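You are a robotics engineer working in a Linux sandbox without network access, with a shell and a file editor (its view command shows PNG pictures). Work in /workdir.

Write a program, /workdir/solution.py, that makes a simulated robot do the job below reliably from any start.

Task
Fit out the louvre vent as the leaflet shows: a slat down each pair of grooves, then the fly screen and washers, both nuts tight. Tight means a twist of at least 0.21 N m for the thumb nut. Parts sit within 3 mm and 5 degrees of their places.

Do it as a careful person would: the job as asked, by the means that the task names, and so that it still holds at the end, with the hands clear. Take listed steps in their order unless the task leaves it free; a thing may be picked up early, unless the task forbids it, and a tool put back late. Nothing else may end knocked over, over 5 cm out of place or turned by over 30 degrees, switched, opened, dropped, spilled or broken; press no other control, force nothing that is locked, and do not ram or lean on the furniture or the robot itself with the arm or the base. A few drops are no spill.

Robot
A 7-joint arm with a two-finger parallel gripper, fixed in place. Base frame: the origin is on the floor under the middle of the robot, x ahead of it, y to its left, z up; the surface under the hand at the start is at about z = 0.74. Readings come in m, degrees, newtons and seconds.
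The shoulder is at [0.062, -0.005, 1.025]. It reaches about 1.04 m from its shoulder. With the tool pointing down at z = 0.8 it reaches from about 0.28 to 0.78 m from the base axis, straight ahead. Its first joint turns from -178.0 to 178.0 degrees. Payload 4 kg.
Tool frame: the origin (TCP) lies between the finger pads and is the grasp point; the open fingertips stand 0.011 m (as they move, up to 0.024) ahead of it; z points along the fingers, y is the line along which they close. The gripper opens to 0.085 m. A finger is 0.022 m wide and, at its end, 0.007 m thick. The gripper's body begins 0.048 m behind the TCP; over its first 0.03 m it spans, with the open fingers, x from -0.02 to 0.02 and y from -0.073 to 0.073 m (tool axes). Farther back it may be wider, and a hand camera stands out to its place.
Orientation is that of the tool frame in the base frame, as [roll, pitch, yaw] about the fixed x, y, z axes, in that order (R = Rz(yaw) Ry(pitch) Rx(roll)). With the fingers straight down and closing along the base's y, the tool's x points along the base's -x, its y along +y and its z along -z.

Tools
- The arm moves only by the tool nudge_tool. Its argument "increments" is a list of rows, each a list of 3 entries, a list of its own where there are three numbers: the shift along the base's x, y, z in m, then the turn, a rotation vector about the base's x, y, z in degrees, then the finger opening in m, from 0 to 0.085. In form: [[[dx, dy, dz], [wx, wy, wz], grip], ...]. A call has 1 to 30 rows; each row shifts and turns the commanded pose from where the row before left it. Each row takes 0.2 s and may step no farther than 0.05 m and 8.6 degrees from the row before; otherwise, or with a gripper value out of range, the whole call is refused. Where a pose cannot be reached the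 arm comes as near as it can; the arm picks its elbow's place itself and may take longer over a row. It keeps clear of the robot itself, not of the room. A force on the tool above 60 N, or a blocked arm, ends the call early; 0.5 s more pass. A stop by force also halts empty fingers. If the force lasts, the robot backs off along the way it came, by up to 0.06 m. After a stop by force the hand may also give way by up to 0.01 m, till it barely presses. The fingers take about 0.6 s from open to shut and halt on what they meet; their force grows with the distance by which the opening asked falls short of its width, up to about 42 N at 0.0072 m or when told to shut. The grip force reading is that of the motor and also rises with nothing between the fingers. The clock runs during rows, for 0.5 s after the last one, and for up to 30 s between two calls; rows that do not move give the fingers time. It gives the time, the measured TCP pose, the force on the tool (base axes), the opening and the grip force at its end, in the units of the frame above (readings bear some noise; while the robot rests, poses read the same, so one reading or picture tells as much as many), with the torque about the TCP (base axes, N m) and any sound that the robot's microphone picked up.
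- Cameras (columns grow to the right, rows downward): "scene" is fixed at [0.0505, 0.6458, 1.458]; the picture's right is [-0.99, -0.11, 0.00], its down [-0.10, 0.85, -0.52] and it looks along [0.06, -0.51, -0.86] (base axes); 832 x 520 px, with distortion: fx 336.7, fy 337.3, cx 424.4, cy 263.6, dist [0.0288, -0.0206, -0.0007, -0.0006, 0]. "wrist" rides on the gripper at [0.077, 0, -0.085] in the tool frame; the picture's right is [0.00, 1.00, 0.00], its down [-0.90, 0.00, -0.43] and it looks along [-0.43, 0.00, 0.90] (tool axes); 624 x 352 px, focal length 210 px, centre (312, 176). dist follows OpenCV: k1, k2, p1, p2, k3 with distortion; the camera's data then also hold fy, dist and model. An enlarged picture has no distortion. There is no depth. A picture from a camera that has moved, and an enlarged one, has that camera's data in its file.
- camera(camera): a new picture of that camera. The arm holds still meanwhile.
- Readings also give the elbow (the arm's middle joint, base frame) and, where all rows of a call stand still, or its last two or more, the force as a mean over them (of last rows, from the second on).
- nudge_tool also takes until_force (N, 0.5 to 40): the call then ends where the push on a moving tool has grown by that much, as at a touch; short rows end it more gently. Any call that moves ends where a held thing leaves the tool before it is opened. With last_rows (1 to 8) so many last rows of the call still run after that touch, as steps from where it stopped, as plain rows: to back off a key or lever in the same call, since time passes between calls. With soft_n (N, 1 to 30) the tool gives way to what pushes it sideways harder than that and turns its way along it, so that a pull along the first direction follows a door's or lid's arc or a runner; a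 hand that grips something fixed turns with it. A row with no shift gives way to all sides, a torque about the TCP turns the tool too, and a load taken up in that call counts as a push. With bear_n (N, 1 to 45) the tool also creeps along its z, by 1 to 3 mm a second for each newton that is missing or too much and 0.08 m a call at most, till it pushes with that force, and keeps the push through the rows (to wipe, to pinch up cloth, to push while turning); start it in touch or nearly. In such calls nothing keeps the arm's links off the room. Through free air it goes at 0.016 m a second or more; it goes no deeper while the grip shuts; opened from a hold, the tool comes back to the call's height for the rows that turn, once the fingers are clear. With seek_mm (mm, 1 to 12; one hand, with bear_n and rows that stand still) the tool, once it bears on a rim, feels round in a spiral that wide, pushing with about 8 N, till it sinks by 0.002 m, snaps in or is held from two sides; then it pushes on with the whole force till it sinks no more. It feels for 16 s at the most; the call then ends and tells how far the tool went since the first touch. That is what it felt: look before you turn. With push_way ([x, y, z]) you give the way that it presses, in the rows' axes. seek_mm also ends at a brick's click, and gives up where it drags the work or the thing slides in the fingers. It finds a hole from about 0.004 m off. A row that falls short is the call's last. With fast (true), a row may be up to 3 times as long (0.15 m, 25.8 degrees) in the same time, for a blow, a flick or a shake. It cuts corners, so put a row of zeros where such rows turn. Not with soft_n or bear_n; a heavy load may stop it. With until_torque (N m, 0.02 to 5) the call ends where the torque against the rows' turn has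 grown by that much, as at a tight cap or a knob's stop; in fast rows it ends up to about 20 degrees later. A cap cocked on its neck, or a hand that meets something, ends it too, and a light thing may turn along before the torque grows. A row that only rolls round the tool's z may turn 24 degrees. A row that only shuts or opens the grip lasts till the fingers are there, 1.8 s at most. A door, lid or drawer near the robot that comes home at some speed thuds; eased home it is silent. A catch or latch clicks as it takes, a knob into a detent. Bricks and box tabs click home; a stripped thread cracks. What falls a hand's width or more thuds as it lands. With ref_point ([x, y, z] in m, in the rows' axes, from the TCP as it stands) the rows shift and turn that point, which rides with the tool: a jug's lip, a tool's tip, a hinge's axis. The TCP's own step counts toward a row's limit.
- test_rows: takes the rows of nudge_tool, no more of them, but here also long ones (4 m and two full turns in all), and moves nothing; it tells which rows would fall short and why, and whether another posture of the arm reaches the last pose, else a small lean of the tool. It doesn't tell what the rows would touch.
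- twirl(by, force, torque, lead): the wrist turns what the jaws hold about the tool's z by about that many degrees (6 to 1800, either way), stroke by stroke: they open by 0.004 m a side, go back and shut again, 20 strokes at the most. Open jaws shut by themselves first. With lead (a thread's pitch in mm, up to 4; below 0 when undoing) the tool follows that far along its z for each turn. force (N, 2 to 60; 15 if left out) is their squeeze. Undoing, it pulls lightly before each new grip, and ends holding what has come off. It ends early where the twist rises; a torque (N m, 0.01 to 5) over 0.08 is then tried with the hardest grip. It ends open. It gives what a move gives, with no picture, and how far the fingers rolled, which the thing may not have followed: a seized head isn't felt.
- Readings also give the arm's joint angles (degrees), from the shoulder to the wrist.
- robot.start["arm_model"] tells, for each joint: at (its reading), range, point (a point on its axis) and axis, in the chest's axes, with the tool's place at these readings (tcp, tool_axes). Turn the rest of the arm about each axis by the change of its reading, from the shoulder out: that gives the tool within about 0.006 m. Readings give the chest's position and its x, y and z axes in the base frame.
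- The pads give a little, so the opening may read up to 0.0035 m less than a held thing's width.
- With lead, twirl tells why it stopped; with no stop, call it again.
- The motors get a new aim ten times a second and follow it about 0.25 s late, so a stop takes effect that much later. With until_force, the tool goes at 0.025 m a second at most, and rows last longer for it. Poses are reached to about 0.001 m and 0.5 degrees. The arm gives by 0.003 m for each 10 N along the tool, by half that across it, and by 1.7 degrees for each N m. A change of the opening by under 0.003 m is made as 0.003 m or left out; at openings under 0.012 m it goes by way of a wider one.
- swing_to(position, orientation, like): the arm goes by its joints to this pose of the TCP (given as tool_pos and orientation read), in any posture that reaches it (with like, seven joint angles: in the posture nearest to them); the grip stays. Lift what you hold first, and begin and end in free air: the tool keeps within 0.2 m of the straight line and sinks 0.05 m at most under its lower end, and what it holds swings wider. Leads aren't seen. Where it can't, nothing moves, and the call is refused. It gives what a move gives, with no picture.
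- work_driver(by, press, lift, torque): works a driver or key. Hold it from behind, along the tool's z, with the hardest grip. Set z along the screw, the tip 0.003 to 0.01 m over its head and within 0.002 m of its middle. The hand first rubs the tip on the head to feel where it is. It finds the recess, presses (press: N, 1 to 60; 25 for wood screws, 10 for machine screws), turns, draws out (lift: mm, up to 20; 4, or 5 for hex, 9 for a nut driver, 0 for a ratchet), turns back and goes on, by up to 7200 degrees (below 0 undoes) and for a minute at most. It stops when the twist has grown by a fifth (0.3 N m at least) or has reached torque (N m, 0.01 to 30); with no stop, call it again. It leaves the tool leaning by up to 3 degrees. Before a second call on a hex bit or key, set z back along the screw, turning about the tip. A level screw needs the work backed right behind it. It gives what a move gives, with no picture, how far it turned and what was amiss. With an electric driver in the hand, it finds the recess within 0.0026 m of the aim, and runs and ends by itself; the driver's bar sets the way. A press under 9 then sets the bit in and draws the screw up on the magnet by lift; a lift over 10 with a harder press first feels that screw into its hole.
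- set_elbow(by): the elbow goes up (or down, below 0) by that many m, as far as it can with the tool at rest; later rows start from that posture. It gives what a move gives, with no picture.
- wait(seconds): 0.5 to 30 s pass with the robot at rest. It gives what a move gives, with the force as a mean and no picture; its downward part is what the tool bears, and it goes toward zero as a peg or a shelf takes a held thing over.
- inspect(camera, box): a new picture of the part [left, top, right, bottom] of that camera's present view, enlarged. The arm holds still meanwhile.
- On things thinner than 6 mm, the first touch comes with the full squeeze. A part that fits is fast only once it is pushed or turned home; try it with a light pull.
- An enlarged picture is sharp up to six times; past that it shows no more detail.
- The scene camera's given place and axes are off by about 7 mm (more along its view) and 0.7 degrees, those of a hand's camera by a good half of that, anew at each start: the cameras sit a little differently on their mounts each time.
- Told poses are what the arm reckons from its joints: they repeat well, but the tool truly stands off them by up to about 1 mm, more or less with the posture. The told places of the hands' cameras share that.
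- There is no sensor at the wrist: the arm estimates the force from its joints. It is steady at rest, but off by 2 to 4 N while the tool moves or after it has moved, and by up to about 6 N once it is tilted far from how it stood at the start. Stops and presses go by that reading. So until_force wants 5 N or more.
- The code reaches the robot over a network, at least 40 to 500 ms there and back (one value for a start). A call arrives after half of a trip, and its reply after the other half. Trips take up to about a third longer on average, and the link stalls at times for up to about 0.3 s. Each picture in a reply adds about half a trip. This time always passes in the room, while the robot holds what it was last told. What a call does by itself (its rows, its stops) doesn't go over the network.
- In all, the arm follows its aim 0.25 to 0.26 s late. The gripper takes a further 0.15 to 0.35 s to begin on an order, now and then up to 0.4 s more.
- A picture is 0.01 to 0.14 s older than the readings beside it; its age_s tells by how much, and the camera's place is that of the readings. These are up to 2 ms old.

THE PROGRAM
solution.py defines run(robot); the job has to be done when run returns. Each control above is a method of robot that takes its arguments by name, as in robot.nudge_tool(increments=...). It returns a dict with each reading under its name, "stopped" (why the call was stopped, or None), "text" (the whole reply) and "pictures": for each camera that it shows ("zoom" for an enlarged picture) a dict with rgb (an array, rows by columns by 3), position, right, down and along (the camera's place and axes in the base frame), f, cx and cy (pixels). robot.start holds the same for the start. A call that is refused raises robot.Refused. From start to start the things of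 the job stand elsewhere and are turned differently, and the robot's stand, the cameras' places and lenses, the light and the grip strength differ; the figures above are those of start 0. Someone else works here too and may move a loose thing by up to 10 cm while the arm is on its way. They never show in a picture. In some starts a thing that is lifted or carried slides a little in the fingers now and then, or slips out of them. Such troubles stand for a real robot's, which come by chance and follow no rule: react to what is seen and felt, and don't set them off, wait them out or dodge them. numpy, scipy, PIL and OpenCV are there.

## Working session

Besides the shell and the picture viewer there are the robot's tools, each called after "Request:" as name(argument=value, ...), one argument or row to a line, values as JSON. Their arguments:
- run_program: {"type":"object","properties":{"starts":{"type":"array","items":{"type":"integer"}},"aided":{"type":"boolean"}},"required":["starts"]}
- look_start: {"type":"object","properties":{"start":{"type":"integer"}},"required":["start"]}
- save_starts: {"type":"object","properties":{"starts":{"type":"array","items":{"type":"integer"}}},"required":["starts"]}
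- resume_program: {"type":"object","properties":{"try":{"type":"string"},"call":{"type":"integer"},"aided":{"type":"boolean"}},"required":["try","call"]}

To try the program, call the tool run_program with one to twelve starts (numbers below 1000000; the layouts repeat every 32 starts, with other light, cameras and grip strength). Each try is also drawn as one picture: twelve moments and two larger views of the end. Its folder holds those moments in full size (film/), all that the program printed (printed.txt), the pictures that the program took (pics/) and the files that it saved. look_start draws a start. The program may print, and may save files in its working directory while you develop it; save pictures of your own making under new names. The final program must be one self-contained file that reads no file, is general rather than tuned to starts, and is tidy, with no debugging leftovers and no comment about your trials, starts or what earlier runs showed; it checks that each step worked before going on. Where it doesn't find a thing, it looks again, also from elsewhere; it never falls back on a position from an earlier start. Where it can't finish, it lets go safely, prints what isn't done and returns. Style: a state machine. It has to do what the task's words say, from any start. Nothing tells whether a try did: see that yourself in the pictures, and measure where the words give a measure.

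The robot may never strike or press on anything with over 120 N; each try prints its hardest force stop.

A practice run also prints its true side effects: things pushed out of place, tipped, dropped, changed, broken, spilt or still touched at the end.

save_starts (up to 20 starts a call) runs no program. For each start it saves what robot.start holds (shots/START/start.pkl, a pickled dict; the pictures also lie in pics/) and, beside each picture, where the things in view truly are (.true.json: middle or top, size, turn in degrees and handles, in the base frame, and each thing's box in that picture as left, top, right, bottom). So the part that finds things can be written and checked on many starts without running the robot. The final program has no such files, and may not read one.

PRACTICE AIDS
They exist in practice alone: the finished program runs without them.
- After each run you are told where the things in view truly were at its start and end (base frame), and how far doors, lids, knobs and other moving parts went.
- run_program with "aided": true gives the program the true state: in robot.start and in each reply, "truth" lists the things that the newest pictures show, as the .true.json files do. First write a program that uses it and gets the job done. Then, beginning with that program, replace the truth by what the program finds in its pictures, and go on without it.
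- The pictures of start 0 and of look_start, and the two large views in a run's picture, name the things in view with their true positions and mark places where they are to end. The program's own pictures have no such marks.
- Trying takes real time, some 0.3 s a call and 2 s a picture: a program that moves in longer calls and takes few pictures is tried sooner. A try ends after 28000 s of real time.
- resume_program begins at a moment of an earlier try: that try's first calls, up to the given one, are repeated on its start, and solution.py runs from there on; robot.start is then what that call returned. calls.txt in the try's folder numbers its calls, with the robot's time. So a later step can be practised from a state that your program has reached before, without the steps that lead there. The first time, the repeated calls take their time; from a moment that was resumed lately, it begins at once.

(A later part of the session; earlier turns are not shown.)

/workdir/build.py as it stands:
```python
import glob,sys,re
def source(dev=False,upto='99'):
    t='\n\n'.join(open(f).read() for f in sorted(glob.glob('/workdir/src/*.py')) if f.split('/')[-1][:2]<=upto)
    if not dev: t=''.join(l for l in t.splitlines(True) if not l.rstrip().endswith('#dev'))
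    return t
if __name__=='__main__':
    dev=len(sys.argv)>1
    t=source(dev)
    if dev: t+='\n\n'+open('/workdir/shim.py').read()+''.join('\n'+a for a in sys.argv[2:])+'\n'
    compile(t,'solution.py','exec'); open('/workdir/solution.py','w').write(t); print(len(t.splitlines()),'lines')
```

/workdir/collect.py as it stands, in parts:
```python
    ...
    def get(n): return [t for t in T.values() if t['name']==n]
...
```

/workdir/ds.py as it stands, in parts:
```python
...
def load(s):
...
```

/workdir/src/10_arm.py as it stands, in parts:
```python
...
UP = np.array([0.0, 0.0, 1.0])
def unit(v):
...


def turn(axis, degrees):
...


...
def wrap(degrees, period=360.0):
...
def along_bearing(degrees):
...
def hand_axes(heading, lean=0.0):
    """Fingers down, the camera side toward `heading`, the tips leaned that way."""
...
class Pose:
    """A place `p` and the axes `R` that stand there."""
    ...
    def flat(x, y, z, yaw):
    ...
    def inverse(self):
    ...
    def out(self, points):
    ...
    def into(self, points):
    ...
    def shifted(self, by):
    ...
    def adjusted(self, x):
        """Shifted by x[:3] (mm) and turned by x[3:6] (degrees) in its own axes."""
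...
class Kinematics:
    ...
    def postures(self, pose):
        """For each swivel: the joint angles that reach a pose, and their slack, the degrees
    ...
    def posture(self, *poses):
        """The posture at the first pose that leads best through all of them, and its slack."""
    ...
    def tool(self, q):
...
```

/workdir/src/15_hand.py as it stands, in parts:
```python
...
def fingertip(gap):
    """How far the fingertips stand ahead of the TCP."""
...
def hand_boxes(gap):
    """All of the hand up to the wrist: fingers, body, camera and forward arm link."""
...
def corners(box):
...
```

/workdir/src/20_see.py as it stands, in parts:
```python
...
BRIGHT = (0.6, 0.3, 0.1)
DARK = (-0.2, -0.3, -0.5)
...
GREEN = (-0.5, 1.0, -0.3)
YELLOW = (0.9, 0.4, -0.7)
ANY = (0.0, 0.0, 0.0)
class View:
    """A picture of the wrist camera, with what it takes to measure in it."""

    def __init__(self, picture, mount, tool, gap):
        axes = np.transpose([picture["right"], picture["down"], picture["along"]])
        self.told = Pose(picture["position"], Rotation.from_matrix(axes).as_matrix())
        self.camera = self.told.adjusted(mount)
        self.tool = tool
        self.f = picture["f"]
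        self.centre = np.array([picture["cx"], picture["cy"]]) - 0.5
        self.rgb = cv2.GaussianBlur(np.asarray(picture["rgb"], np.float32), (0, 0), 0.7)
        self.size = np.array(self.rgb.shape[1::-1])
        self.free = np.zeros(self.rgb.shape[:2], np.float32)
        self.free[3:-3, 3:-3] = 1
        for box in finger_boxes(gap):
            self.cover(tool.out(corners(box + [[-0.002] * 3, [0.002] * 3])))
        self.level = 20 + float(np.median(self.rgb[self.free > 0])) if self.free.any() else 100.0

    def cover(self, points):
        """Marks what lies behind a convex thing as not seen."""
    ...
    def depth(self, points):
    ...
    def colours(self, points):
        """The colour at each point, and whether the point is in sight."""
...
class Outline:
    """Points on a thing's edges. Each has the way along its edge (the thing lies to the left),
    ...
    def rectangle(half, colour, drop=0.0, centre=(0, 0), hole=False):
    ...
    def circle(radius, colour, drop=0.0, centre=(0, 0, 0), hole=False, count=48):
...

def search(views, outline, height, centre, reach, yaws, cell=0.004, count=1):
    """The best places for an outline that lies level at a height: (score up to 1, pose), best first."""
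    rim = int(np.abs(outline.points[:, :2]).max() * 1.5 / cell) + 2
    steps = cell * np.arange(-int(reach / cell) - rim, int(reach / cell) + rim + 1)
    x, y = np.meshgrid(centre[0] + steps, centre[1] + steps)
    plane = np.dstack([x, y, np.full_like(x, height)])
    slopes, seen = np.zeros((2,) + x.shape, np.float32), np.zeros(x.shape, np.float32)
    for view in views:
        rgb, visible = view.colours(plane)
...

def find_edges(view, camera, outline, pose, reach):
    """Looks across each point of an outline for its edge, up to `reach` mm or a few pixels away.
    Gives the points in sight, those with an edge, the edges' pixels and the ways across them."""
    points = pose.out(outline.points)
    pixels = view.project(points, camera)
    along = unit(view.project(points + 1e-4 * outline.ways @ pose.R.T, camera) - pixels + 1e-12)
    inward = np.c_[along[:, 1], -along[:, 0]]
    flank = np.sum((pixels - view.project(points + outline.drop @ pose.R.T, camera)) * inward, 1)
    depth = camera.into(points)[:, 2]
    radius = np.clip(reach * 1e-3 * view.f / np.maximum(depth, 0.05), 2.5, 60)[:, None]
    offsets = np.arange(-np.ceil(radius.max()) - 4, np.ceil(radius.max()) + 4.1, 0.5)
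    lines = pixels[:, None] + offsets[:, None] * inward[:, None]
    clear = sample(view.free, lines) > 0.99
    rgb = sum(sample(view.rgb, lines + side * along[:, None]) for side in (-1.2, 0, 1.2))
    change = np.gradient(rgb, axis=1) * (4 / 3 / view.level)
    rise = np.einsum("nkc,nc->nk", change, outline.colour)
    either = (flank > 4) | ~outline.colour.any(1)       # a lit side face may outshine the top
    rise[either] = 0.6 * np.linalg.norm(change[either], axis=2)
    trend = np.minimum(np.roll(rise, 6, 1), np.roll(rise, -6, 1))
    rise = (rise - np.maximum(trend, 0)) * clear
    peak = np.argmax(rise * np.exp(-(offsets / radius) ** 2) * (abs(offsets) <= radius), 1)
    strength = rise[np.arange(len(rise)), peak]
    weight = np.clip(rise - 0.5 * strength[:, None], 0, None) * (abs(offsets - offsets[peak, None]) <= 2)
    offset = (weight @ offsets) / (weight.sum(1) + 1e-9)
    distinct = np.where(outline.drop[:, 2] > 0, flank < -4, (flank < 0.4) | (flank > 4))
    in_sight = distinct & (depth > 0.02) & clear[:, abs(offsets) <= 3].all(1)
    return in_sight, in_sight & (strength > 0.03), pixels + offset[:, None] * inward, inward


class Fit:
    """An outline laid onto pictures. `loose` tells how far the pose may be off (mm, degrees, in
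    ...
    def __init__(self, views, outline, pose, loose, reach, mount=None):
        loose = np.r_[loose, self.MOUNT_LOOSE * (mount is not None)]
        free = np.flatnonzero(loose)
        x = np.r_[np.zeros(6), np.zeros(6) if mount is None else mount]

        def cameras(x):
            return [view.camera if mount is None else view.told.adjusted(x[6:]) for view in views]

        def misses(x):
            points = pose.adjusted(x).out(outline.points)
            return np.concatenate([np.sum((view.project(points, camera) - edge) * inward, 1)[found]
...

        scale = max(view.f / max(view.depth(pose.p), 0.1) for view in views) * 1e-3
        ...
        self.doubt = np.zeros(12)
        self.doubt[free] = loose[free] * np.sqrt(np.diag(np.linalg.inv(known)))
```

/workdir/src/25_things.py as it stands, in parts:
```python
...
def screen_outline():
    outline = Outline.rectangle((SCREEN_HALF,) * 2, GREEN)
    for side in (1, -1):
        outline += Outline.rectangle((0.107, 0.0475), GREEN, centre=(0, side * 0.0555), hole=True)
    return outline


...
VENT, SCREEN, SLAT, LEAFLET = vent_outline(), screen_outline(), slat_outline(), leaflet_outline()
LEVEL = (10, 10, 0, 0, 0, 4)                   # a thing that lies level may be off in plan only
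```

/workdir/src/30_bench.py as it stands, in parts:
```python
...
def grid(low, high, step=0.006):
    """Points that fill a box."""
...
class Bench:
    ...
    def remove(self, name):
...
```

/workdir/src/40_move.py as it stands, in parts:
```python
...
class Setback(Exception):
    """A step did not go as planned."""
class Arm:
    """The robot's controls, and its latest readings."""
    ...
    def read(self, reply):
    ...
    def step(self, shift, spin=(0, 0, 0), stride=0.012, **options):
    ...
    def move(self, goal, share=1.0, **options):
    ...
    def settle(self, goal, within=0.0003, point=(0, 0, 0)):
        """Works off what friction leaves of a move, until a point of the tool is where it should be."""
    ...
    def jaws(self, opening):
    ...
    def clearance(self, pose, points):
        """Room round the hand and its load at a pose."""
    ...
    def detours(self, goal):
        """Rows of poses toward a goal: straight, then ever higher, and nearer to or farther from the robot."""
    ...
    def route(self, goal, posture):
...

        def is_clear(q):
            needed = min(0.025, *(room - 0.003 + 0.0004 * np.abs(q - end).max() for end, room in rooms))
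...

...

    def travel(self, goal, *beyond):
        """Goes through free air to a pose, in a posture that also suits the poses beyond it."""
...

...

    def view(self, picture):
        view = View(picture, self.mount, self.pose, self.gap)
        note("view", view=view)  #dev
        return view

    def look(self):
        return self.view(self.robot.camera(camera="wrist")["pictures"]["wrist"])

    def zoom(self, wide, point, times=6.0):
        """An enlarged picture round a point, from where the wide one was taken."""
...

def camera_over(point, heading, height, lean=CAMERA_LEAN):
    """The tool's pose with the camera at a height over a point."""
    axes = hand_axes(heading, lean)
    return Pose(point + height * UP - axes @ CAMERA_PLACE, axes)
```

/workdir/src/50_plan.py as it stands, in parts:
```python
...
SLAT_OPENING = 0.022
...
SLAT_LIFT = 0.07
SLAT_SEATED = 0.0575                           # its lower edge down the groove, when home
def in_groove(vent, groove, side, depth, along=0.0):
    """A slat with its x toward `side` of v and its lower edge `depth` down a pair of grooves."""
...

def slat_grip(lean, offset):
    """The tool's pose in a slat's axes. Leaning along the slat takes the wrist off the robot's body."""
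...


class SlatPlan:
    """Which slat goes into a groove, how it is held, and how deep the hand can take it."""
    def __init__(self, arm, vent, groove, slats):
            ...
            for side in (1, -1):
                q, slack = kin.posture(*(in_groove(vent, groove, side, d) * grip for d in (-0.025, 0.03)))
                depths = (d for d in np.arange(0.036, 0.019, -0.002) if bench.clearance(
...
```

View /workdir/v1.png

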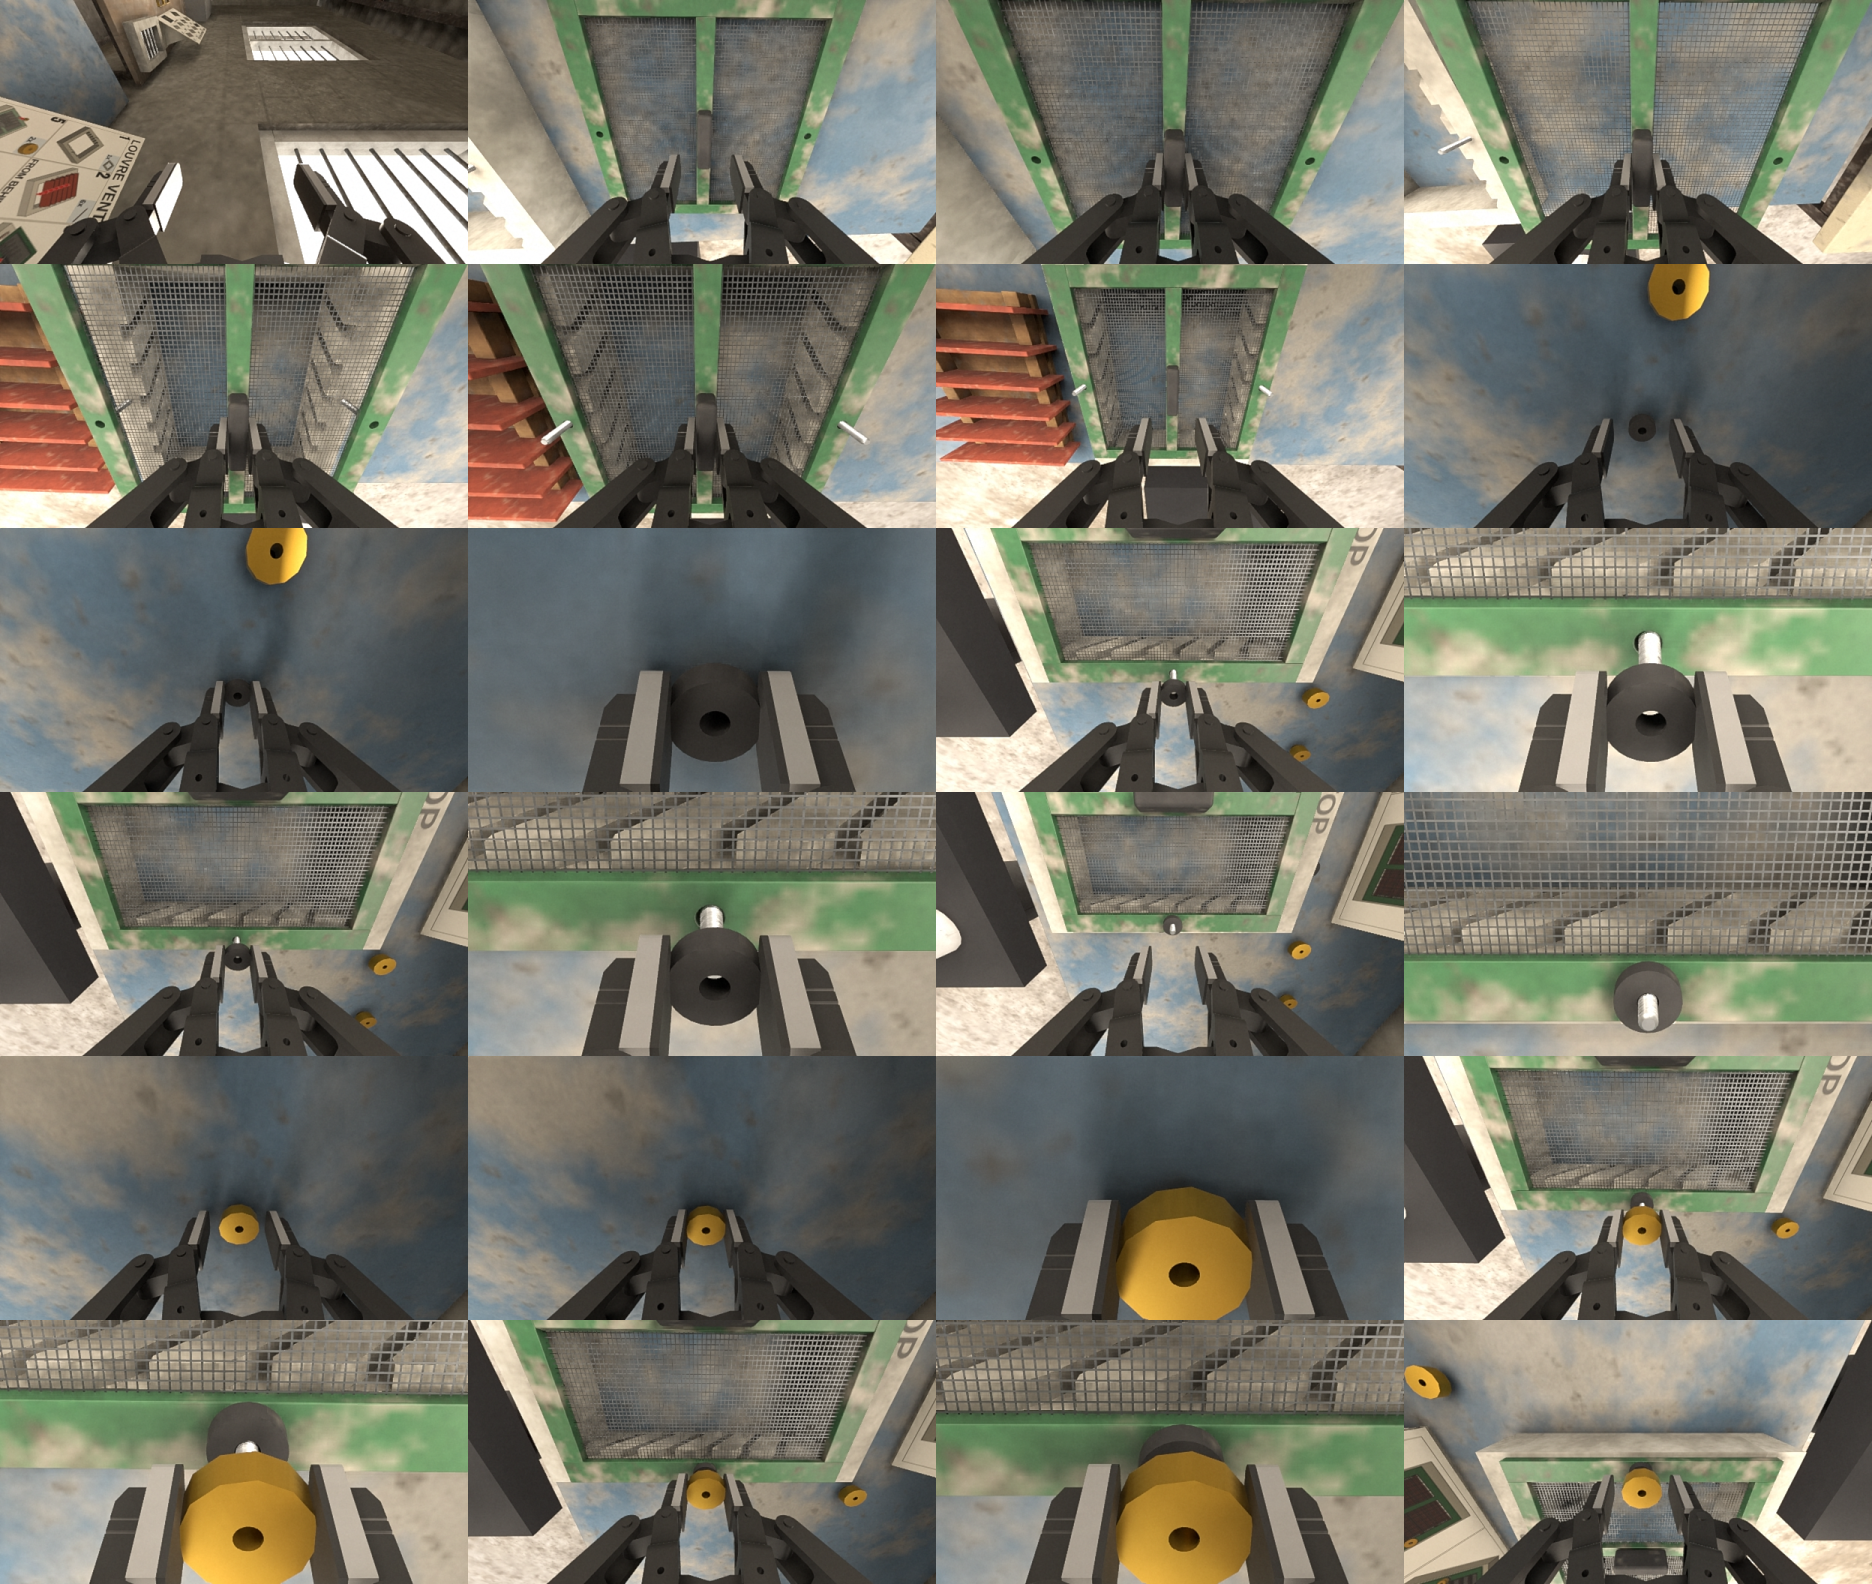

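```bash
cd /workdir; python - <<'E'
p='src/40_move.py'; t=open(p).read()
a=t.index("        def is_clear(q):"); b=t.index('    def travel(')
t=t[:a]+'''        def is_clear(a, b):
            return np.abs(b - a).max() < 60 and all(
                self.clearance(self.kin.tool(q), points)
                > min(0.025, *(room - 0.003 + 0.0004 * np.abs(q - end).max() for end, room in rooms))
                for q in np.linspace(a, b, 3 + int(np.abs(b - a).max() / 3))[1:])

        for poses in self.detours(goal):
            way = [start]
            for left, pose in zip(range(len(poses), 0, -1), poses):
                q, slack = self.kin.postures(pose)
                midway = way[-1] + (posture - way[-1]) / (left + 1)
                best = np.argmax(np.minimum(slack, 8) - 0.1 * np.abs(q - midway).sum(1))
                if slack[best] > 2:
                    way.append(q[best])
            way, poses = [*way, posture], [self.pose, *poses, goal]
            if len(way) == len(poses) and all(map(is_clear, way, way[1:])):
                stops = [0]
                for i in range(1, len(way) - 1):
                    if not is_clear(way[stops[-1]], way[i + 1]):
                        stops.append(i)
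                return [(poses[i], way[i]) for i in stops[1:] + [-1]]
        raise Setback("no clear way to the next place")

'''+t[b:]
t=t.replace('''    def view(self, picture):
        view = View(picture, self.mount, self.pose, self.gap)
''','''    def view_from(self, point, distance, heading, tilt=0.0):
        """The tool's pose from which a point shows above the fingers, `tilt` degrees off straight down."""
        axes = hand_axes(heading, CAMERA_LEAN + tilt - 14)
        return Pose(point - distance * hand_axes(heading, tilt)[:, 2] - axes @ CAMERA_PLACE, axes)

    def can_stand(self, pose):
        return self.kin.posture(pose)[1] > 8 and self.clearance(pose, self.bench.points()) > 0.03

    def look_at(self, point, distance, *headings):
        """Goes to where the camera looks down on a point as nearly as it can, and takes a picture."""
        outward = self.kin.azimuth(point)
        for tilt, heading in itertools.product((0, 10, -10, 20, -20, 30), (*headings, outward)):
            pose = self.view_from(point, distance, heading, tilt)
            if self.can_stand(pose):
                self.travel(pose)
                return self.look()
        raise Setback("no place to look from")

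    def view(self, picture, blur=0.7):
        view = View(picture, self.mount, self.pose, self.gap, blur)
''')
t=t.replace('''    def look(self):
        return self.view(self.robot.camera(camera="wrist")["pictures"]["wrist"])''','''    def look(self, blur=0.7):
        return self.view(self.robot.camera(camera="wrist")["pictures"]["wrist"], blur)''')
t=t[:t.index('\n\ndef camera_over')]
open(p,'w').write(t)

p='src/20_see.py'; t=open(p).read()
t=t.replace("def __init__(self, picture, mount, tool, gap):","def __init__(self, picture, mount, tool, gap, blur=0.7):").replace("np.float32), (0, 0), 0.7)","np.float32), (0, 0), blur)")
a=t.index('def search('); b=t.index('def find_edges')
t=t[:a]+'''def plan_grid(centre, height, half, cell):
    steps = cell * np.arange(-int(half / cell), int(half / cell) + 1)
    x, y = np.meshgrid(centre[0] + steps, centre[1] + steps)
    return np.dstack([x, y, np.full_like(x, height)])


def search(views, outline, centre, reach, yaws=(0,), cell=0.004, count=1):
    """The best places for an outline that lies level, at the height of `centre` and within reach
    of it: (score up to 1, pose), best first."""
    rim = int(np.linalg.norm(outline.points, axis=1).max() / cell) + 2
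    plane = plan_grid(centre, centre[2], reach + rim * cell, cell)
    slopes, seen = np.zeros((2,) + plane.shape[:2], np.float32), np.zeros(plane.shape[:2], np.float32)
    for view in views:
        rgb, visible = view.colours(plane)
        shade = cv2.GaussianBlur(rgb @ np.float32(outline.colour[0]) / view.level, (0, 0), 0.8)
        slope = np.array(np.gradient(shade)[::-1])
        visible = cv2.erode(visible.astype(np.float32), np.ones((5, 5)))
        slopes += visible * slope / (np.hypot(*slope) + 0.03)
        seen += visible
    layers = [*(slopes / np.maximum(seen, 1)), (seen == 0).astype(np.float32)]
    best, best_yaw = np.zeros(seen.shape), np.zeros(seen.shape)
    for yaw in yaws:
        spots = np.round(outline.points @ turn("z", yaw).T / cell).astype(int) + rim
        weights = (np.cross(UP, outline.ways) @ turn("z", yaw).T + UP) / len(spots)
        sums = []
        for layer, weight in zip(layers, weights.T):
            kernel = np.zeros((2 * rim + 1,) * 2, np.float32)
            np.add.at(kernel, (spots[:, 1], spots[:, 0]), weight)
            sums.append(cv2.filter2D(layer, -1, kernel, borderType=cv2.BORDER_CONSTANT))
        score = (sums[0] + sums[1]) / np.sqrt(np.maximum(1 - sums[2], 0.4))
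        best_yaw[score > best] = yaw
        best = np.maximum(best, score)
    best[np.linalg.norm(plane - centre, axis=2) > reach] = 0
    peaks = np.flatnonzero((best == cv2.dilate(best, np.ones((7, 7)))) & (best > 0.1))
    peaks = peaks[np.argsort(-best.flat[peaks])][:count]
    return [(best.flat[i], Pose.flat(*plane.reshape(-1, 3)[i], best_yaw.flat[i])) for i in peaks]


'''+t[b:]
t=t.replace('''        self.doubt[free] = loose[free] * np.sqrt(np.diag(np.linalg.inv(known)))
''','''        self.doubt[free] = loose[free] * np.sqrt(np.diag(np.linalg.inv(known)))
        note("fit", x[:6], "sup", self.support, self.count, "doubt", self.doubt[:6], fit=(views, outline, self.pose))  #dev
''')
open(p,'w').write(t)

p='src/25_things.py'; t=open(p).read()
t=t.replace("Outline.rectangle((SCREEN_HALF,) * 2, GREEN)","Outline.rectangle((SCREEN_HALF,) * 2, GREEN, SCREEN_THICK)").replace("GREEN, centre=(0, side * 0.0555), hole=True)","GREEN, SCREEN_THICK, (0, side * 0.0555), hole=True)")
t+='''VENT_RIM = Outline.rectangle(VENT_OUTER, BRIGHT, VENT_HEIGHT)
SCREEN_HOLES = (Outline.circle(0.00375, BRIGHT, centre=(0, STUD_V[0], 0), hole=True)
                + Outline.circle(0.00375, BRIGHT, centre=(0, STUD_V[1], 0), hole=True))


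class Ring:
    """A kind of part that goes onto a stud. Its pose is that of the middle of its top face."""

    def __init__(self, name, radius, hole, height, colour, squeeze, rest):
        self.name, self.radius, self.height = name, radius, height
        self.squeeze = squeeze                 # the opening asked of the jaws
        self.rest = rest                       # its top over the vent, when it has been set on the stud
        self.opening = 2 * radius + 0.014
        self.disc = Outline.circle(radius, colour)
        self.outline = (Outline.circle(radius, ANY, height) + Outline.circle(hole, ANY, hole=True, count=32)
                        + Outline.circle(radius, ANY, -height, centre=(0, 0, -height)))
        self.box = np.array([[-radius, -radius, -height], [radius, radius, 0]])
        self.body = np.vstack([self.disc.points, self.disc.points - height / 2 * UP, [[0, 0, 0]]])


WASHER = Ring("washer", 0.0110, 0.0035, 0.008, DARK, squeeze=0.018, rest=0.016)
NUT = Ring("nut", 0.0147, 0.0032, 0.016, YELLOW, squeeze=0.0, rest=0.038)
NUT_HOME = 0.032                               # the nut's top over the vent, when run down
NUT_TORQUE = 0.3
'''
open(p,'w').write(t)

p='src/50_plan.py'; t=open(p).read()
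t=t.replace('''q, slack = kin.posture(*(in_groove(vent, groove, side, d) * grip for d in (-0.025, 0.03)))''','''q, slack = kin.posture(*(pose * grip for pose in way_into_groove(vent, groove, side)))''')
t=t.replace('''def slat_grip(''','''def way_into_groove(vent, groove, side):
    """A slat clear over the studs, then just over the mouths, then well down the grooves."""
    over = in_groove(vent, groove, side, -0.012)
    return over.shifted(0.035 * UP), over, in_groove(vent, groove, side, 0.03)


def slat_grip(''')
t+='''

def ring_grip(kind, lean):
    """The tool's pose in a ring's axes, with the pads' lowest corner just over the ring's underside."""
    axes = hand_axes(0, lean)
    corner = axes @ [-0.011 * np.sign(lean), 0, fingertip(2 * kind.radius)]
    inset = -np.sign(lean) * max(0.005, 0.011 - 0.0004 * abs(lean))
    return Pose([inset, 0, 0.002 - kind.height] - corner, axes)


def on_stud(vent, stud, height, heading=0.0):
    return Pose.flat(*vent.out([0, STUD_V[stud], height]), heading)


def plan_ring(arm, vent, kind, name, place, stud):
    """The ring's heading where it lies, the tool's pose in its axes, and its heading on the stud."""
    kin, bench = arm.kin, arm.bench
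    hand, points = hand_boxes(kind.opening), bench.points(name)
    for lean in (0, 8, -8, 16, 24, -16, 32):
        grip, takes, puts = ring_grip(kind, lean), [], []
        for heading in range(0, 360, 10):
            poses = [Pose.flat(*place + rise * UP, heading) * grip for rise in (0.07, 0.04, 0.02, 0)]
            slack = kin.posture(*poses)[1]
            room = min(bench.clearance(pose, hand, points, table=False) for pose in poses) if slack > 6 else 0
            if room > 0.005:
                takes.append((min(slack, 25) + 1500 * min(room, 0.025), heading))
        for heading in vent.yaw + np.array([-90, 90]) * np.sign(STUD_V[stud]):
            if kin.posture(*(on_stud(vent, stud, h, heading) * grip for h in (0.09, kind.rest)))[1] > 8:
                puts.append(heading)
        if takes and puts:
            outward = kin.azimuth(place)
            return max(takes, key=lambda take: take[0] - 0.03 * abs(wrap(take[1] - outward)))[1], grip, puts[0]
    raise Setback(f"the hand has no room round the {kind.name}")
'''
open(p,'w').write(t)
E
cat > src/60_job.py <<'E'
# ---------------------------------------------------------------- the job

LOOK_GAP = 0.02


def redness(rgb):
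    return np.log(rgb + 8) @ [1.0, -2.0, 1.0]


class Job:
    """The state machine. Each state is a method that returns the next state."""

    def __init__(self, robot):
        self.arm = Arm(robot)
        self.bench = self.arm.bench
        self.vent = self.leaflet = self.screen = None
        self.slats = {}                        # those that stand in the rack
        self.rings = {}                        # washers and nuts that lie about: name -> (kind, place)
        self.grooves_filled = [False] * len(GROOVE_U)
        self.screen_on = False
        self.washers_on, self.nuts_on, self.nuts_tight = [False] * 2, [False] * 2, [False] * 2

    # -- finding the vent

    def set_vent(self, pose):
        self.vent = pose
        self.bench.put("vent", pose, VENT_BODY)
        if self.screen_on:
            self.bench.put("screen", pose.shifted(SCREEN_THICK * UP), SCREEN_BODY)
        for stud in (0, 1):
            if self.washers_on[stud]:
                self.bench.put(f"stud {stud}", on_stud(pose, stud, NUT.rest if self.nuts_on[stud] else WASHER.rest),
                               NUT.body if self.nuts_on[stud] else WASHER.body)

    def survey(self):
        arm = self.arm
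        arm.grip = LOOK_GAP
        arm.step(UP * max(0.0, TABLE_Z + 0.38 - arm.pose.p[2]), stride=0.03)
        self.overviews = []
        for azimuth in (0, -40, 40, -80, 80):
            spot = np.r_[arm.kin.shoulder[:2], TABLE_Z + VENT_HEIGHT] + 0.42 * along_bearing(azimuth)
            arm.travel(arm.view_from(spot, 0.43, azimuth, 14).shifted(0.1 * along_bearing(azimuth)))
            view = arm.look()
            self.overviews.append(view)
            for _, pose in search([view], VENT, spot, 0.4, range(-90, 90, 2), count=3):
                fit = Fit([view], VENT_RIM, pose, (10, 10, 10, 0, 0, 4), 10)
                if fit.support > 0.6 and fit.count > 150 and abs(fit.pose.p[2] - spot[2]) < 0.03:
                    self.set_vent(Pose.flat(*fit.pose.p, azimuth + wrap(fit.pose.yaw - azimuth, 180)))
                    return self.calibrate
        raise Setback("the vent is not to be seen")

    def find_leaflet(self, views):
        behind = self.vent.out([0.25, 0, -VENT_HEIGHT])
        for _, pose in search(views, LEAFLET, behind, 0.2, self.vent.yaw + np.arange(-30, 31, 2), count=3):
            fit = Fit(views, LEAFLET, pose, LEVEL, 8)
            if fit.support > 0.6:
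                self.leaflet = fit.pose
                self.bench.put("leaflet", fit.pose, LEAFLET_BODY)
                return

    def calibrate(self):
        """Views of the vent from several sides tell how the camera sits on the hand."""
        arm, views = self.arm, self.overviews
        views.append(arm.look_at(self.vent.out([0.08, 0, 0]), 0.42, self.vent.yaw))
        self.find_leaflet(views)
        outward = arm.kin.azimuth(self.vent.p)
        for heading, tilt, aside in [(0, 25, 0), (45, -15, 0), (80, 10, 0), (30, 0, 0.16), (0, -20, 0),
                                     (-30, 0, -0.16), (-45, -15, 0), (-80, 5, 0), (-80, 30, 0)]:
            pose = arm.view_from(self.vent.out([0, aside, 0]), 0.28, outward + heading, tilt)
            if arm.can_stand(pose):
                arm.travel(pose)
                views.append(arm.look())
        fit = Fit(views, VENT_RIM, self.vent, (10, 10, 10, 0, 0, 4), 14, arm.mount)
        fit = Fit(views, VENT, self.facing_top(views, fit), (10, 10, 10, 0, 0, 4), 3, fit.mount)
        note("mount", fit.mount, "vent", fit.pose.p, fit.pose.yaw, len(views))  #dev
        if fit.support < 0.7 or len(views) < 5:
            raise Setback("the views of the vent do not agree")
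        arm.mount = fit.mount
        for view in views:
            view.camera = view.told.adjusted(arm.mount)
        self.bench.table = fit.pose.p[2] - VENT_HEIGHT
        self.set_vent(fit.pose)
        self.find_leaflet(views)
        return self.choose_step

    @staticmethod
    def facing_top(views, fit):
        """Of the vent's two ways round, the one whose grooves fall on the dark lines in its walls."""
        grooves = np.array([in_groove(Pose([0, 0, 0]), groove, side, depth).out([VENT_INNER[1], 0, -SLAT_WIDE])
                            for groove in range(len(GROOVE_U)) for side in (1, -1) for depth in (0.02, 0.03, 0.04)])

        def brightness(vent):
            shades = []
            for view in views:
                view.camera = view.told.adjusted(fit.mount)
                rgb, seen = view.colours(vent.out(grooves))
                facing = (vent.into(view.camera.p)[1] - grooves[:, 1]) * -np.sign(grooves[:, 1]) > 0.08
                shades += list(rgb[seen & facing].mean(1) / view.level)
            note("groove shade", np.mean(shades))  #dev
            return np.mean(shades)

        return min((fit.pose * Pose.flat(0, 0, 0, yaw) for yaw in (0, 180)), key=brightness)

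    def measure_vent(self, view):
        """Measures the vent anew from where the hand is, as the arm's reckoning varies with its posture."""
        outline = VENT_RIM if self.screen_on else VENT
        if self.screen_on:
            view.cover(self.vent.shifted(SCREEN_THICK * UP).out(corners(SCREEN_BOX * [0.97, 0.97, 1])))
        fit = Fit([view], outline, self.vent, (3, 3, 0.5, 0, 0, 1), 4)
        if fit.support < 0.6 or fit.doubt[:2].max() > 0.5:
            raise Setback("the vent is not where it was")
        self.set_vent(fit.pose)

    def hide_known(self, view):
        """Leaves the vent and the leaflet with its pictures out of a search."""
        box = np.array([[-VENT_OUTER[0], -VENT_OUTER[1], -VENT_HEIGHT], [*VENT_OUTER, 0]])
        view.cover(self.vent.out(corners(box)))
        if self.leaflet:
            points = self.bench.bodies["leaflet"]
            view.cover(points[view.depth(points) > 0.02])
        return view

    def choose_step(self):
        if not all(self.grooves_filled):
            return self.take_slat if self.slats else self.find_slats
        if not self.screen_on:
            return self.take_screen if self.screen else self.find_screen
        if not all(self.washers_on + self.nuts_on):
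            self.kind = NUT if all(self.washers_on) else WASHER
            if self.nuts_on == self.nuts_tight:
                return self.take_ring if any(kind is self.kind for kind, _ in self.rings.values()) else self.find_rings
        return self.finish if all(self.nuts_tight) else self.tighten_nut

    # -- slats

    def find_slats(self):
        arm, height = self.arm, self.bench.table + SLAT_RACKED
        plane = plan_grid(self.vent.p, height - 0.015, 0.6, 0.005)
        red = np.zeros(plane.shape[:2], np.float32)
        for view in self.overviews:
            rgb, seen = self.hide_known(view).colours(plane)
            red += seen * (redness(rgb) > 0.3)
        near = cv2.GaussianBlur(red, (0, 0), 16)
        middle = plane.reshape(-1, 3)[near.argmax()] + 0.015 * UP
        view = self.hide_known(arm.look_at(middle, 0.34))
        for _, pose in search([view], SLAT, middle, 0.18, np.arange(-90, 90, 1.5), 0.002, count=40):
            if all(abs(slat.into(pose.p)[1]) > 0.02 for slat in self.slats.values()):
                fit = Fit([view], SLAT, pose, LEVEL, 2)
                rgb, seen = view.colours(fit.pose.out(grid((-0.09, 0, 0), (0.09, 0, 0))))
                note("red", np.median(redness(rgb[seen])))  #dev
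                if fit.support > 0.8 and np.median(redness(rgb[seen])) > 0.2:
                    name = f"slat {len(self.slats)}"
                    self.slats[name] = fit.pose
                    self.bench.put(name, fit.pose, grid(*SLAT_BOX))
        note("slats", len(self.slats), [s.p for s in self.slats.values()])  #dev
        if not self.slats:
            raise Setback("no slat stands in the rack")
        return self.choose_step

    def take_slat(self):
        arm = self.arm
        plan = self.plan = SlatPlan(arm, self.vent, self.grooves_filled.index(False), self.slats)
        note("plan", plan.groove, plan.name, plan.side, plan.depth, plan.dev)  #dev
        end = [SLAT_HALF, 0, 0]
        over = (plan.slat * plan.take).shifted(0.05 * UP)
        ahead = SLAT_HALF - plan.take.out(CAMERA_PLACE)[0] - 0.17 * max(0.0, plan.grip.R[0, 2] - 0.55)
        views = [over.shifted(share * ahead * plan.slat.R[:, 0]) for share in (1, 0.6, 0.3, 0)]
        arm.grip = SLAT_OPENING
        arm.travel(next(pose for pose in views if pose is views[-1] or arm.kin.posture(pose, over)[1] > 6), over)
        arm.jaws(SLAT_OPENING)
        wide = arm.look()
        found = search([wide], SLAT, plan.slat.p, 0.03, plan.slat.yaw + np.arange(-3, 3.1, 0.5), 0.0015)
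        fit = Fit([wide], SLAT, found[0][1], LEVEL, 2.5) if found else None
        if not found or fit.support < 0.7:
            raise Setback("the slat is not where it was")
        views = [wide, arm.zoom(wide, fit.pose.out(end))]
        slat = Fit(views, SLAT, fit.pose, LEVEL, 2).pose
        take = slat * plan.take
        arm.move(take.shifted(0.03 * UP), stride=0.02)
        if not (arm.move(take, until_force=8) and arm.settle(take, 0.0005)):
            raise Setback("the fingers met something over the slat")
        wide = arm.look()
        last = [wide, arm.zoom(wide, slat.out(end))]
        if Fit(last, SLAT, slat, (1, 1, 0, 0, 0, 0.5), 2).support < 0.7:
            raise Setback("the slat is not where it was")
        slat = Fit(views + last, SLAT, slat, (2, 2, 0.7, 0, 0, 1), 1.5).pose
        arm.jaws(0.0)
        if not 0.003 < arm.gap < 0.009:
            raise Setback("the fingers did not close on the slat")
        held = arm.pose.inverse() * slat
        along = unit(held.R[:, 0] * [1, 0, 1])
        arm.load = (Pose(held.p * [1, 0, 1], np.c_[along, [0, -1, 0], np.cross(along, [0, -1, 0])]), SLAT_BOX)
        self.bench.remove(plan.name)
        del self.slats[plan.name]
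        self.slat_in_hand()  #dev
        if not arm.step(SLAT_LIFT * (arm.pose * arm.load[0]).R[:, 2], until_force=15):
            raise Setback("the slat did not come out of the rack")
        self.slat_in_hand()  #dev
        return self.insert_slat

    def slat_in_hand(self):
        arm = self.arm
        slat = arm.pose * arm.load[0]
        wide = arm.look()
        views = [arm.zoom(wide, slat.out([SLAT_HALF - 0.01, 0, 0])), arm.zoom(wide, slat.out([0.05, 0, 0]), 2.2)]
        Fit(views, SLAT, slat, (3, 1, 3, 0, 3, 0.5), 3)  #dev
        Fit(views, SLAT, slat, (3, 1, 0, 0, 0, 0.5), 3)  #dev
        wide.cover(slat.out(corners(SLAT_BOX * 1.02 + [[0, -0.002, 0], [0, 0.002, 0]])))
        return wide

    def insert_slat(self):
        arm, plan = self.arm, self.plan
        grip = arm.load[0].inverse()
        end = arm.load[0].out([0, 0, -SLAT_WIDE])

        def hand(depth, along=0.0):
            return in_groove(self.vent, plan.groove, plan.side, depth, along) * grip

        arm.travel(*(pose * grip for pose in way_into_groove(self.vent, plan.groove, plan.side)))
        self.measure_vent(self.slat_in_hand())
        arm.move(hand(-0.012), until_force=8)
        self.measure_vent(self.slat_in_hand())
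        for along in (0, 0.0012, -0.0012, 0.0024, -0.0024):
            arm.move(hand(-0.008, along))
            arm.move(hand(-0.005, along))
            arm.settle(hand(-0.005, along), point=end)
            entered = arm.move(hand(0.006, along), until_force=6)
            note("enter", along, entered, hand(0).inverse().out(arm.pose.p), (in_groove(self.vent, plan.groove, plan.side, 0).inverse() * arm.pose * arm.load[0]).p * 1e3, arm.force)  #dev
            if entered:
                break
        else:
            raise Setback("the slat does not enter its grooves")
        deep = arm.move(hand(plan.depth, along), until_force=10)
        note("deep", deep, (in_groove(self.vent, plan.groove, plan.side, 0).inverse() * arm.pose * arm.load[0]).p * 1e3, arm.force)  #dev
        arm.jaws(0.013)
        arm.load = None
        arm.move(hand(-0.012))
        arm.step(0.02 * UP)
        self.grooves_filled[plan.groove] = True
        wide = arm.look()
        seated = in_groove(self.vent, plan.groove, plan.side, SLAT_SEATED)
        Fit([arm.zoom(wide, seated.out([0.03, 0, 0]), 2.2)], SLAT, seated, (0.7, 1, 5, 0, 2, 0.5), 3)  #dev
        if all(self.grooves_filled):  #dev
            arm.look_at(self.vent.p, 0.26, self.vent.yaw)  #dev
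        return self.choose_step

    # -- the screen

    def find_screen(self):
        arm = self.arm
        middle = self.vent.out([0, 0, SCREEN_THICK - VENT_HEIGHT])
        view = self.hide_known(arm.look_at(self.vent.out([0, -0.2, 0]), 0.45))
        for _, pose in search([view], SCREEN, middle, 0.65, range(-90, 90, 2), count=2):
            fit = Fit([view], SCREEN, pose, LEVEL, 6)
            if fit.support > 0.55:
                self.screen = fit.pose
                self.bench.put("screen", fit.pose, SCREEN_BODY)
                return self.choose_step
        raise Setback("the screen is not to be seen")

    def take_screen(self):
        arm = self.arm
        ways = []
        for flip, lean in itertools.product((0, 180), (0, 10, 20)):
            screen = self.screen * Pose.flat(0, 0, 0, flip)
            axes = hand_axes(0, lean)
            grip = Pose([0, 0, 0.002 + 0.011 * abs(axes[2, 0]) - fingertip(0) * axes[2, 2]], axes)
            slack = arm.kin.posture((screen * grip).shifted(0.11 * UP), screen * grip)[1]
            ways.append((min(slack, 25) - 0.5 * lean - 0.02 * abs(wrap(screen.yaw - self.vent.yaw)), screen, grip))
        _, screen, grip = max(ways, key=lambda way: way[0])
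        arm.travel((screen * grip).shifted(0.07 * UP), screen * grip)
        arm.jaws(0.04)
        fit = Fit([arm.look()], SCREEN, screen, LEVEL, 6)
        if fit.support < 0.55:
            raise Setback("the screen is not where it was")
        take = fit.pose * grip
        arm.move(take.shifted(0.03 * UP))
        if not (arm.move(take, until_force=8) and arm.settle(take, 0.0005)):
            raise Setback("the fingers met something over the screen")
        fit = Fit([arm.look()], SCREEN, fit.pose, LEVEL, 3)
        if fit.support < 0.55:
            raise Setback("the screen is not where it was")
        arm.jaws(0.0)
        if not 0.010 < arm.gap < 0.017:
            raise Setback("the fingers did not close on the handle")
        arm.load = (arm.pose.inverse() * fit.pose, SCREEN_BOX)
        self.bench.remove("screen")
        self.screen = None
        self.screen_in_hand()  #dev
        if not arm.step(0.11 * UP, until_force=20):
            raise Setback("the screen did not come off the table")
        self.screen_in_hand()  #dev
        return self.fit_screen

    def screen_in_hand(self):
        arm = self.arm
        screen = arm.pose * arm.load[0]
        wide = arm.look()
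        fit = Fit([wide], SCREEN, screen, (4, 1, 4, 1, 4, 1), 5)
        views = [wide] + [arm.zoom(wide, fit.pose.out([0, v, 0])) for v in STUD_V]
        fit = Fit(views, SCREEN + SCREEN_HOLES, fit.pose, (2, 1, 2, 1, 2, 1), 1.5)
        if fit.support < 0.4:
            raise Setback("the screen is not in the hand")
        arm.load = (arm.pose.inverse() * fit.pose, SCREEN_BOX)

    def fit_screen(self):
        arm = self.arm

        def hand(height, off=(0, 0)):
            return self.vent * Pose([*off, height + SCREEN_THICK]) * arm.load[0].inverse()

        arm.travel(hand(STUD_HEIGHT + 0.04), hand(0))
        view = arm.look(blur=1.6)
        for bar in SCREEN_BARS:
            view.cover((arm.pose * arm.load[0]).out(corners(bar)))
        Fit([view], VENT, self.vent, (3, 3, 0.5, 0, 0, 1), 4)  #dev
        arm.move(hand(STUD_HEIGHT + 0.012))
        self.screen_in_hand()
        for off in SEARCH_PATTERN * 0.002:
            arm.move(hand(STUD_HEIGHT + 0.004, off))
            arm.settle(hand(STUD_HEIGHT + 0.004, off))
            entered = arm.move(hand(STUD_HEIGHT - 0.008, off), until_force=6)
            note("enter", off, entered, (self.vent.inverse() * arm.pose * arm.load[0]).p * 1e3, arm.force)  #dev
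            if entered:
                break
        else:
            raise Setback("the screen does not go over the studs")
        down = arm.move(hand(-0.002, off), until_force=8)
        note("down", down, (self.vent.inverse() * arm.pose * arm.load[0]).p * 1e3, arm.force)  #dev
        arm.jaws(0.03)
        arm.load = None
        arm.step(0.06 * UP)
        self.screen_on = True
        self.set_vent(self.vent)
        Fit([arm.look()], SCREEN, self.vent.shifted(SCREEN_THICK * UP), (2, 2, 4, 2, 2, 1), 4)  #dev
        return self.choose_step

    # -- washers and nuts

    def find_rings(self):
        arm = self.arm
        missing = self.washers_on.count(False) + self.nuts_on.count(False)
        for u, v in [(0.17, -0.08), (0.15, -0.33), (-0.02, -0.3), (0.17, 0.15), (0.3, -0.35), (0, 0.3), (-0.1, -0.5)]:
            if len(self.rings) >= missing:
                break
            spot = self.vent.out([u, v, -VENT_HEIGHT])
            wide = self.hide_known(arm.look_at(spot, 0.36))
            for kind in (NUT, WASHER):
                for score, pose in search([wide], kind.disc, spot + kind.height * UP, 0.25, cell=0.002, count=4):
                    if score < 0.5 or any(np.linalg.norm(pose.p - place) < 0.02 for _, place in self.rings.values()):
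                        continue
                    fit = Fit([arm.zoom(wide, pose.p)], kind.outline, pose, (5, 5, 0, 0, 0, 0), 6)
                    note("ring", kind.name, score, fit.support, fit.pose.p)  #dev
                    if fit.support > 0.65 and fit.count > 40:
                        name = f"{kind.name} {fit.pose.p}"
                        self.rings[name] = (kind, fit.pose.p)
                        self.bench.put(name, fit.pose, kind.body)
        if not any(kind is self.kind for kind, _ in self.rings.values()):
            raise Setback(f"no {self.kind.name} is to be seen")
        return self.choose_step

    def take_ring(self):
        arm, kind = self.arm, self.kind
        self.stud = (self.nuts_on if kind is NUT else self.washers_on).index(False)
        name, place = next((name, place) for name, (other, place) in self.rings.items() if other is kind)
        heading, grip, self.heading = plan_ring(arm, self.vent, kind, name, place, self.stud)
        note("plan", kind.name, heading, grip.p, self.heading)  #dev
        ring = Pose.flat(*place, heading)
        arm.travel((ring * grip).shifted(0.07 * UP), ring * grip)
        arm.jaws(kind.opening)
        for rise, reach in ((0.02, 6), (0, 3), (None, 3)):
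            wide = arm.look()
            fit = Fit([arm.zoom(wide, ring.p, 5)], kind.outline, ring, (4, 4, 0, 0, 0, 0), reach)
            if fit.support < 0.55:
                raise Setback(f"the {kind.name} is not where it was")
            ring = fit.pose
            if rise is not None and not arm.move((ring * grip).shifted(rise * UP), until_force=8):
                raise Setback(f"the fingers met something over the {kind.name}")
            if rise == 0:
                arm.settle(ring * grip, 0.0005)
        arm.jaws(kind.squeeze)
        note("gripped", arm.gap)  #dev
        arm.load = (arm.pose.inverse() * ring, kind.box)
        self.bench.remove(name)
        del self.rings[name]
        self.ring_in_hand()
        arm.step(0.07 * UP, until_force=15)
        self.ring_in_hand()  #dev
        return self.fit_ring

    def ring_in_hand(self):
        arm, kind = self.arm, self.kind
        ring = arm.pose * arm.load[0]
        wide = arm.look()
        fit = Fit([arm.zoom(wide, ring.p, 5)], kind.outline, ring, (2, 2, 0.7, 0, 2, 0), 3)
        if fit.support < 0.5:
            raise Setback(f"the {kind.name} is not in the hand")
        arm.load = (arm.pose.inverse() * fit.pose, kind.box)
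        wide.cover(fit.pose.out(corners(kind.box)))
        return wide

    def fit_ring(self):
        arm, kind, stud = self.arm, self.kind, self.stud
        tip = STUD_HEIGHT + kind.height

        def hand(height, off=(0, 0)):
            return on_stud(self.vent, stud, height, self.heading) * Pose([*off, 0]) * arm.load[0].inverse()

        arm.travel(hand(tip + 0.03), hand(kind.rest))
        wide = self.ring_in_hand()
        self.measure_vent(wide)
        arm.zoom(wide, on_stud(self.vent, stud, 0.022).p)  #dev
        arm.move(hand(tip + 0.008))
        self.measure_vent(self.ring_in_hand())
        for off in SEARCH_PATTERN * 0.0014:
            arm.move(hand(tip + 0.003, off))
            arm.settle(hand(tip + 0.003, off), point=arm.load[0].p)
            entered = arm.move(hand(tip - 0.005, off), until_force=5)
            note("enter", off, entered, (on_stud(self.vent, stud, tip, self.heading).inverse() * arm.pose * arm.load[0]).p * 1e3, arm.force)  #dev
            if entered:
                break
        else:
            raise Setback(f"the {kind.name} does not go onto its stud")
        down = arm.move(hand(kind.rest, off), until_force=5)
        note("down", down, (on_stud(self.vent, stud, kind.rest, self.heading).inverse() * arm.pose * arm.load[0]).p * 1e3, arm.force)  #dev
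        arm.jaws(kind.opening)
        arm.load = None
        arm.step(0.04 * UP)
        (self.nuts_on if kind is NUT else self.washers_on)[stud] = True
        self.set_vent(self.vent)
        place = on_stud(self.vent, stud, kind.rest, self.heading)
        Fit([arm.zoom(arm.look(), place.p)], kind.outline, place, (0.5, 0.5, 4, 0, 2, 0), 4)  #dev
        return self.choose_step

    def tighten_nut(self):
        arm = self.arm
        stud = next(i for i in (0, 1) if self.nuts_on[i] and not self.nuts_tight[i])
        grip = ring_grip(NUT, 0)
        take = on_stud(self.vent, stud, NUT.rest, self.vent.yaw - 90 * np.sign(STUD_V[stud])) * grip
        arm.travel(take.shifted(0.04 * UP), take)
        arm.jaws(NUT.opening)
        arm.move(take, until_force=8)
        arm.settle(take)
        for _ in range(6):
            reply = arm.robot.twirl(by=1800, lead=1.0, torque=NUT_TORQUE)
            arm.read(reply)
            note("twirl", reply["text"])  #dev
            if arm.stopped and "twist" in arm.stopped:
                break
        self.nuts_tight[stud] = True
        arm.jaws(NUT.opening)
        arm.step(0.04 * UP)
        place = on_stud(self.vent, stud, NUT_HOME, arm.pose.yaw)
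        Fit([arm.zoom(arm.look(), place.p)], NUT.outline, place, (0.5, 0.5, 4, 0, 2, 0), 4)  #dev
        return self.choose_step

    def finish(self):
        self.arm.look_at(self.vent.p, 0.3, self.vent.yaw)
        print("done")


SEARCH_PATTERN = np.array([[0, 0]] + [along_bearing(a)[:2] for a in (0, 180, 60, 240, 120, 300)])
SCREEN_BARS = [np.array([[x0, y0, -SCREEN_THICK], [x1, y1, 0.0]]) for x0, y0, x1, y1 in [
    (-0.127, -0.127, 0.127, -0.101), (-0.127, 0.101, 0.127, 0.127), (-0.127, -0.010, 0.127, 0.010),
    (-0.127, -0.127, -0.105, 0.127), (0.105, -0.127, 0.127, 0.127)]]


def run(robot):
    job = Job(robot)
    state = job.survey
    try:
        while state:
            note("STATE", state.__name__)  #dev
            state = state()
    except Setback as trouble:
        print("stopped:", trouble)
        note("SETBACK", str(trouble))  #dev
        job.arm.look()  #dev
E
cat > shim.py <<'E'
# ---- development logging
import pickle, time, traceback, sys
_L={'f':None,'t':0,'n':0,'views':0,'rec':None}
def _s(a):
    if isinstance(a,np.ndarray): return '['+' '.join(_s(x) for x in a)+']'
    if isinstance(a,(list,tuple)): return '('+' '.join(_s(x) for x in a)+')'
    if isinstance(a,(float,np.floating)): return '%.4f'%a if abs(a)<1 and _L.get('fine') else '%.2f'%a
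    return str(a)
def note(*a,view=None,fit=None):
    if _L['f'] is None: return
    if view is not None: view.n=_L['n']; return
    _L['fine']=a[0] not in('fit',)
    if fit is not None:
        a=a+('views',[v.n for v in fit[0]][-4:],sys._getframe(2).f_code.co_name)
        o=fit[1]; pickle.dump(dict(kind='fit',n=_L['n'],views=[(v.n,v.camera.p,v.camera.R,np.packbits(v.free>0)) for v in fit[0]],outline=(o.points,o.ways,o.colour,o.drop),pose=(fit[2].p,fit[2].R),text=' '.join(map(_s,a))),_L['rec'])
    _L['f'].write('%d %.0fs '%(_L['n'],_L['t'])+' '.join(map(_s,a))+'\n'); _L['f'].flush()
class _Spy:
    def __init__(s,r): s._r=r; s.start=r.start; s.Refused=r.Refused; s._keep('start',{},r.start)
    def _keep(s,name,kw,rep):
        d={k:v for k,v in rep.items() if k!='pictures'}
        d['pictures']={c:dict(p,rgb=cv2.imencode('.png',np.asarray(p['rgb']))[1]) for c,p in (rep.get('pictures') or {}).items()}
        _L['t']=rep.get('time_s',_L['t'])
        pickle.dump(dict(kind='call',n=_L['n'],name=name,kw=kw,reply=d),_L['rec']); _L['rec'].flush()
        if rep.get('stopped'): note('  stop:',name,rep['stopped'][:150])
    def __getattr__(s,name):
        def call(**kw):
            _L['n']+=1
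            try: rep=getattr(s._r,name)(**kw)
            except s._r.Refused as e:
                _L['n']-=1; note('  REFUSED',name,str(e)[:150]); pickle.dump(dict(kind='refused',n=_L['n'],name=name,kw=kw,text=str(e)),_L['rec']); raise
            s._keep(name,kw,rep); return rep
        return call
_run=run
def run(robot):
    _L['f']=open('log.txt','w'); _L['rec']=open('rec.pkl','wb'); t=time.time()
    try: _run(_Spy(robot))
    except Exception: tb=traceback.format_exc(); note('CRASH',tb); print(tb[-300:])
    note('END real',time.time()-t,'cpu',time.process_time())
    _L['f'].close(); _L['rec'].close()
E
python build.py dev
```

```text
1307 lines
```

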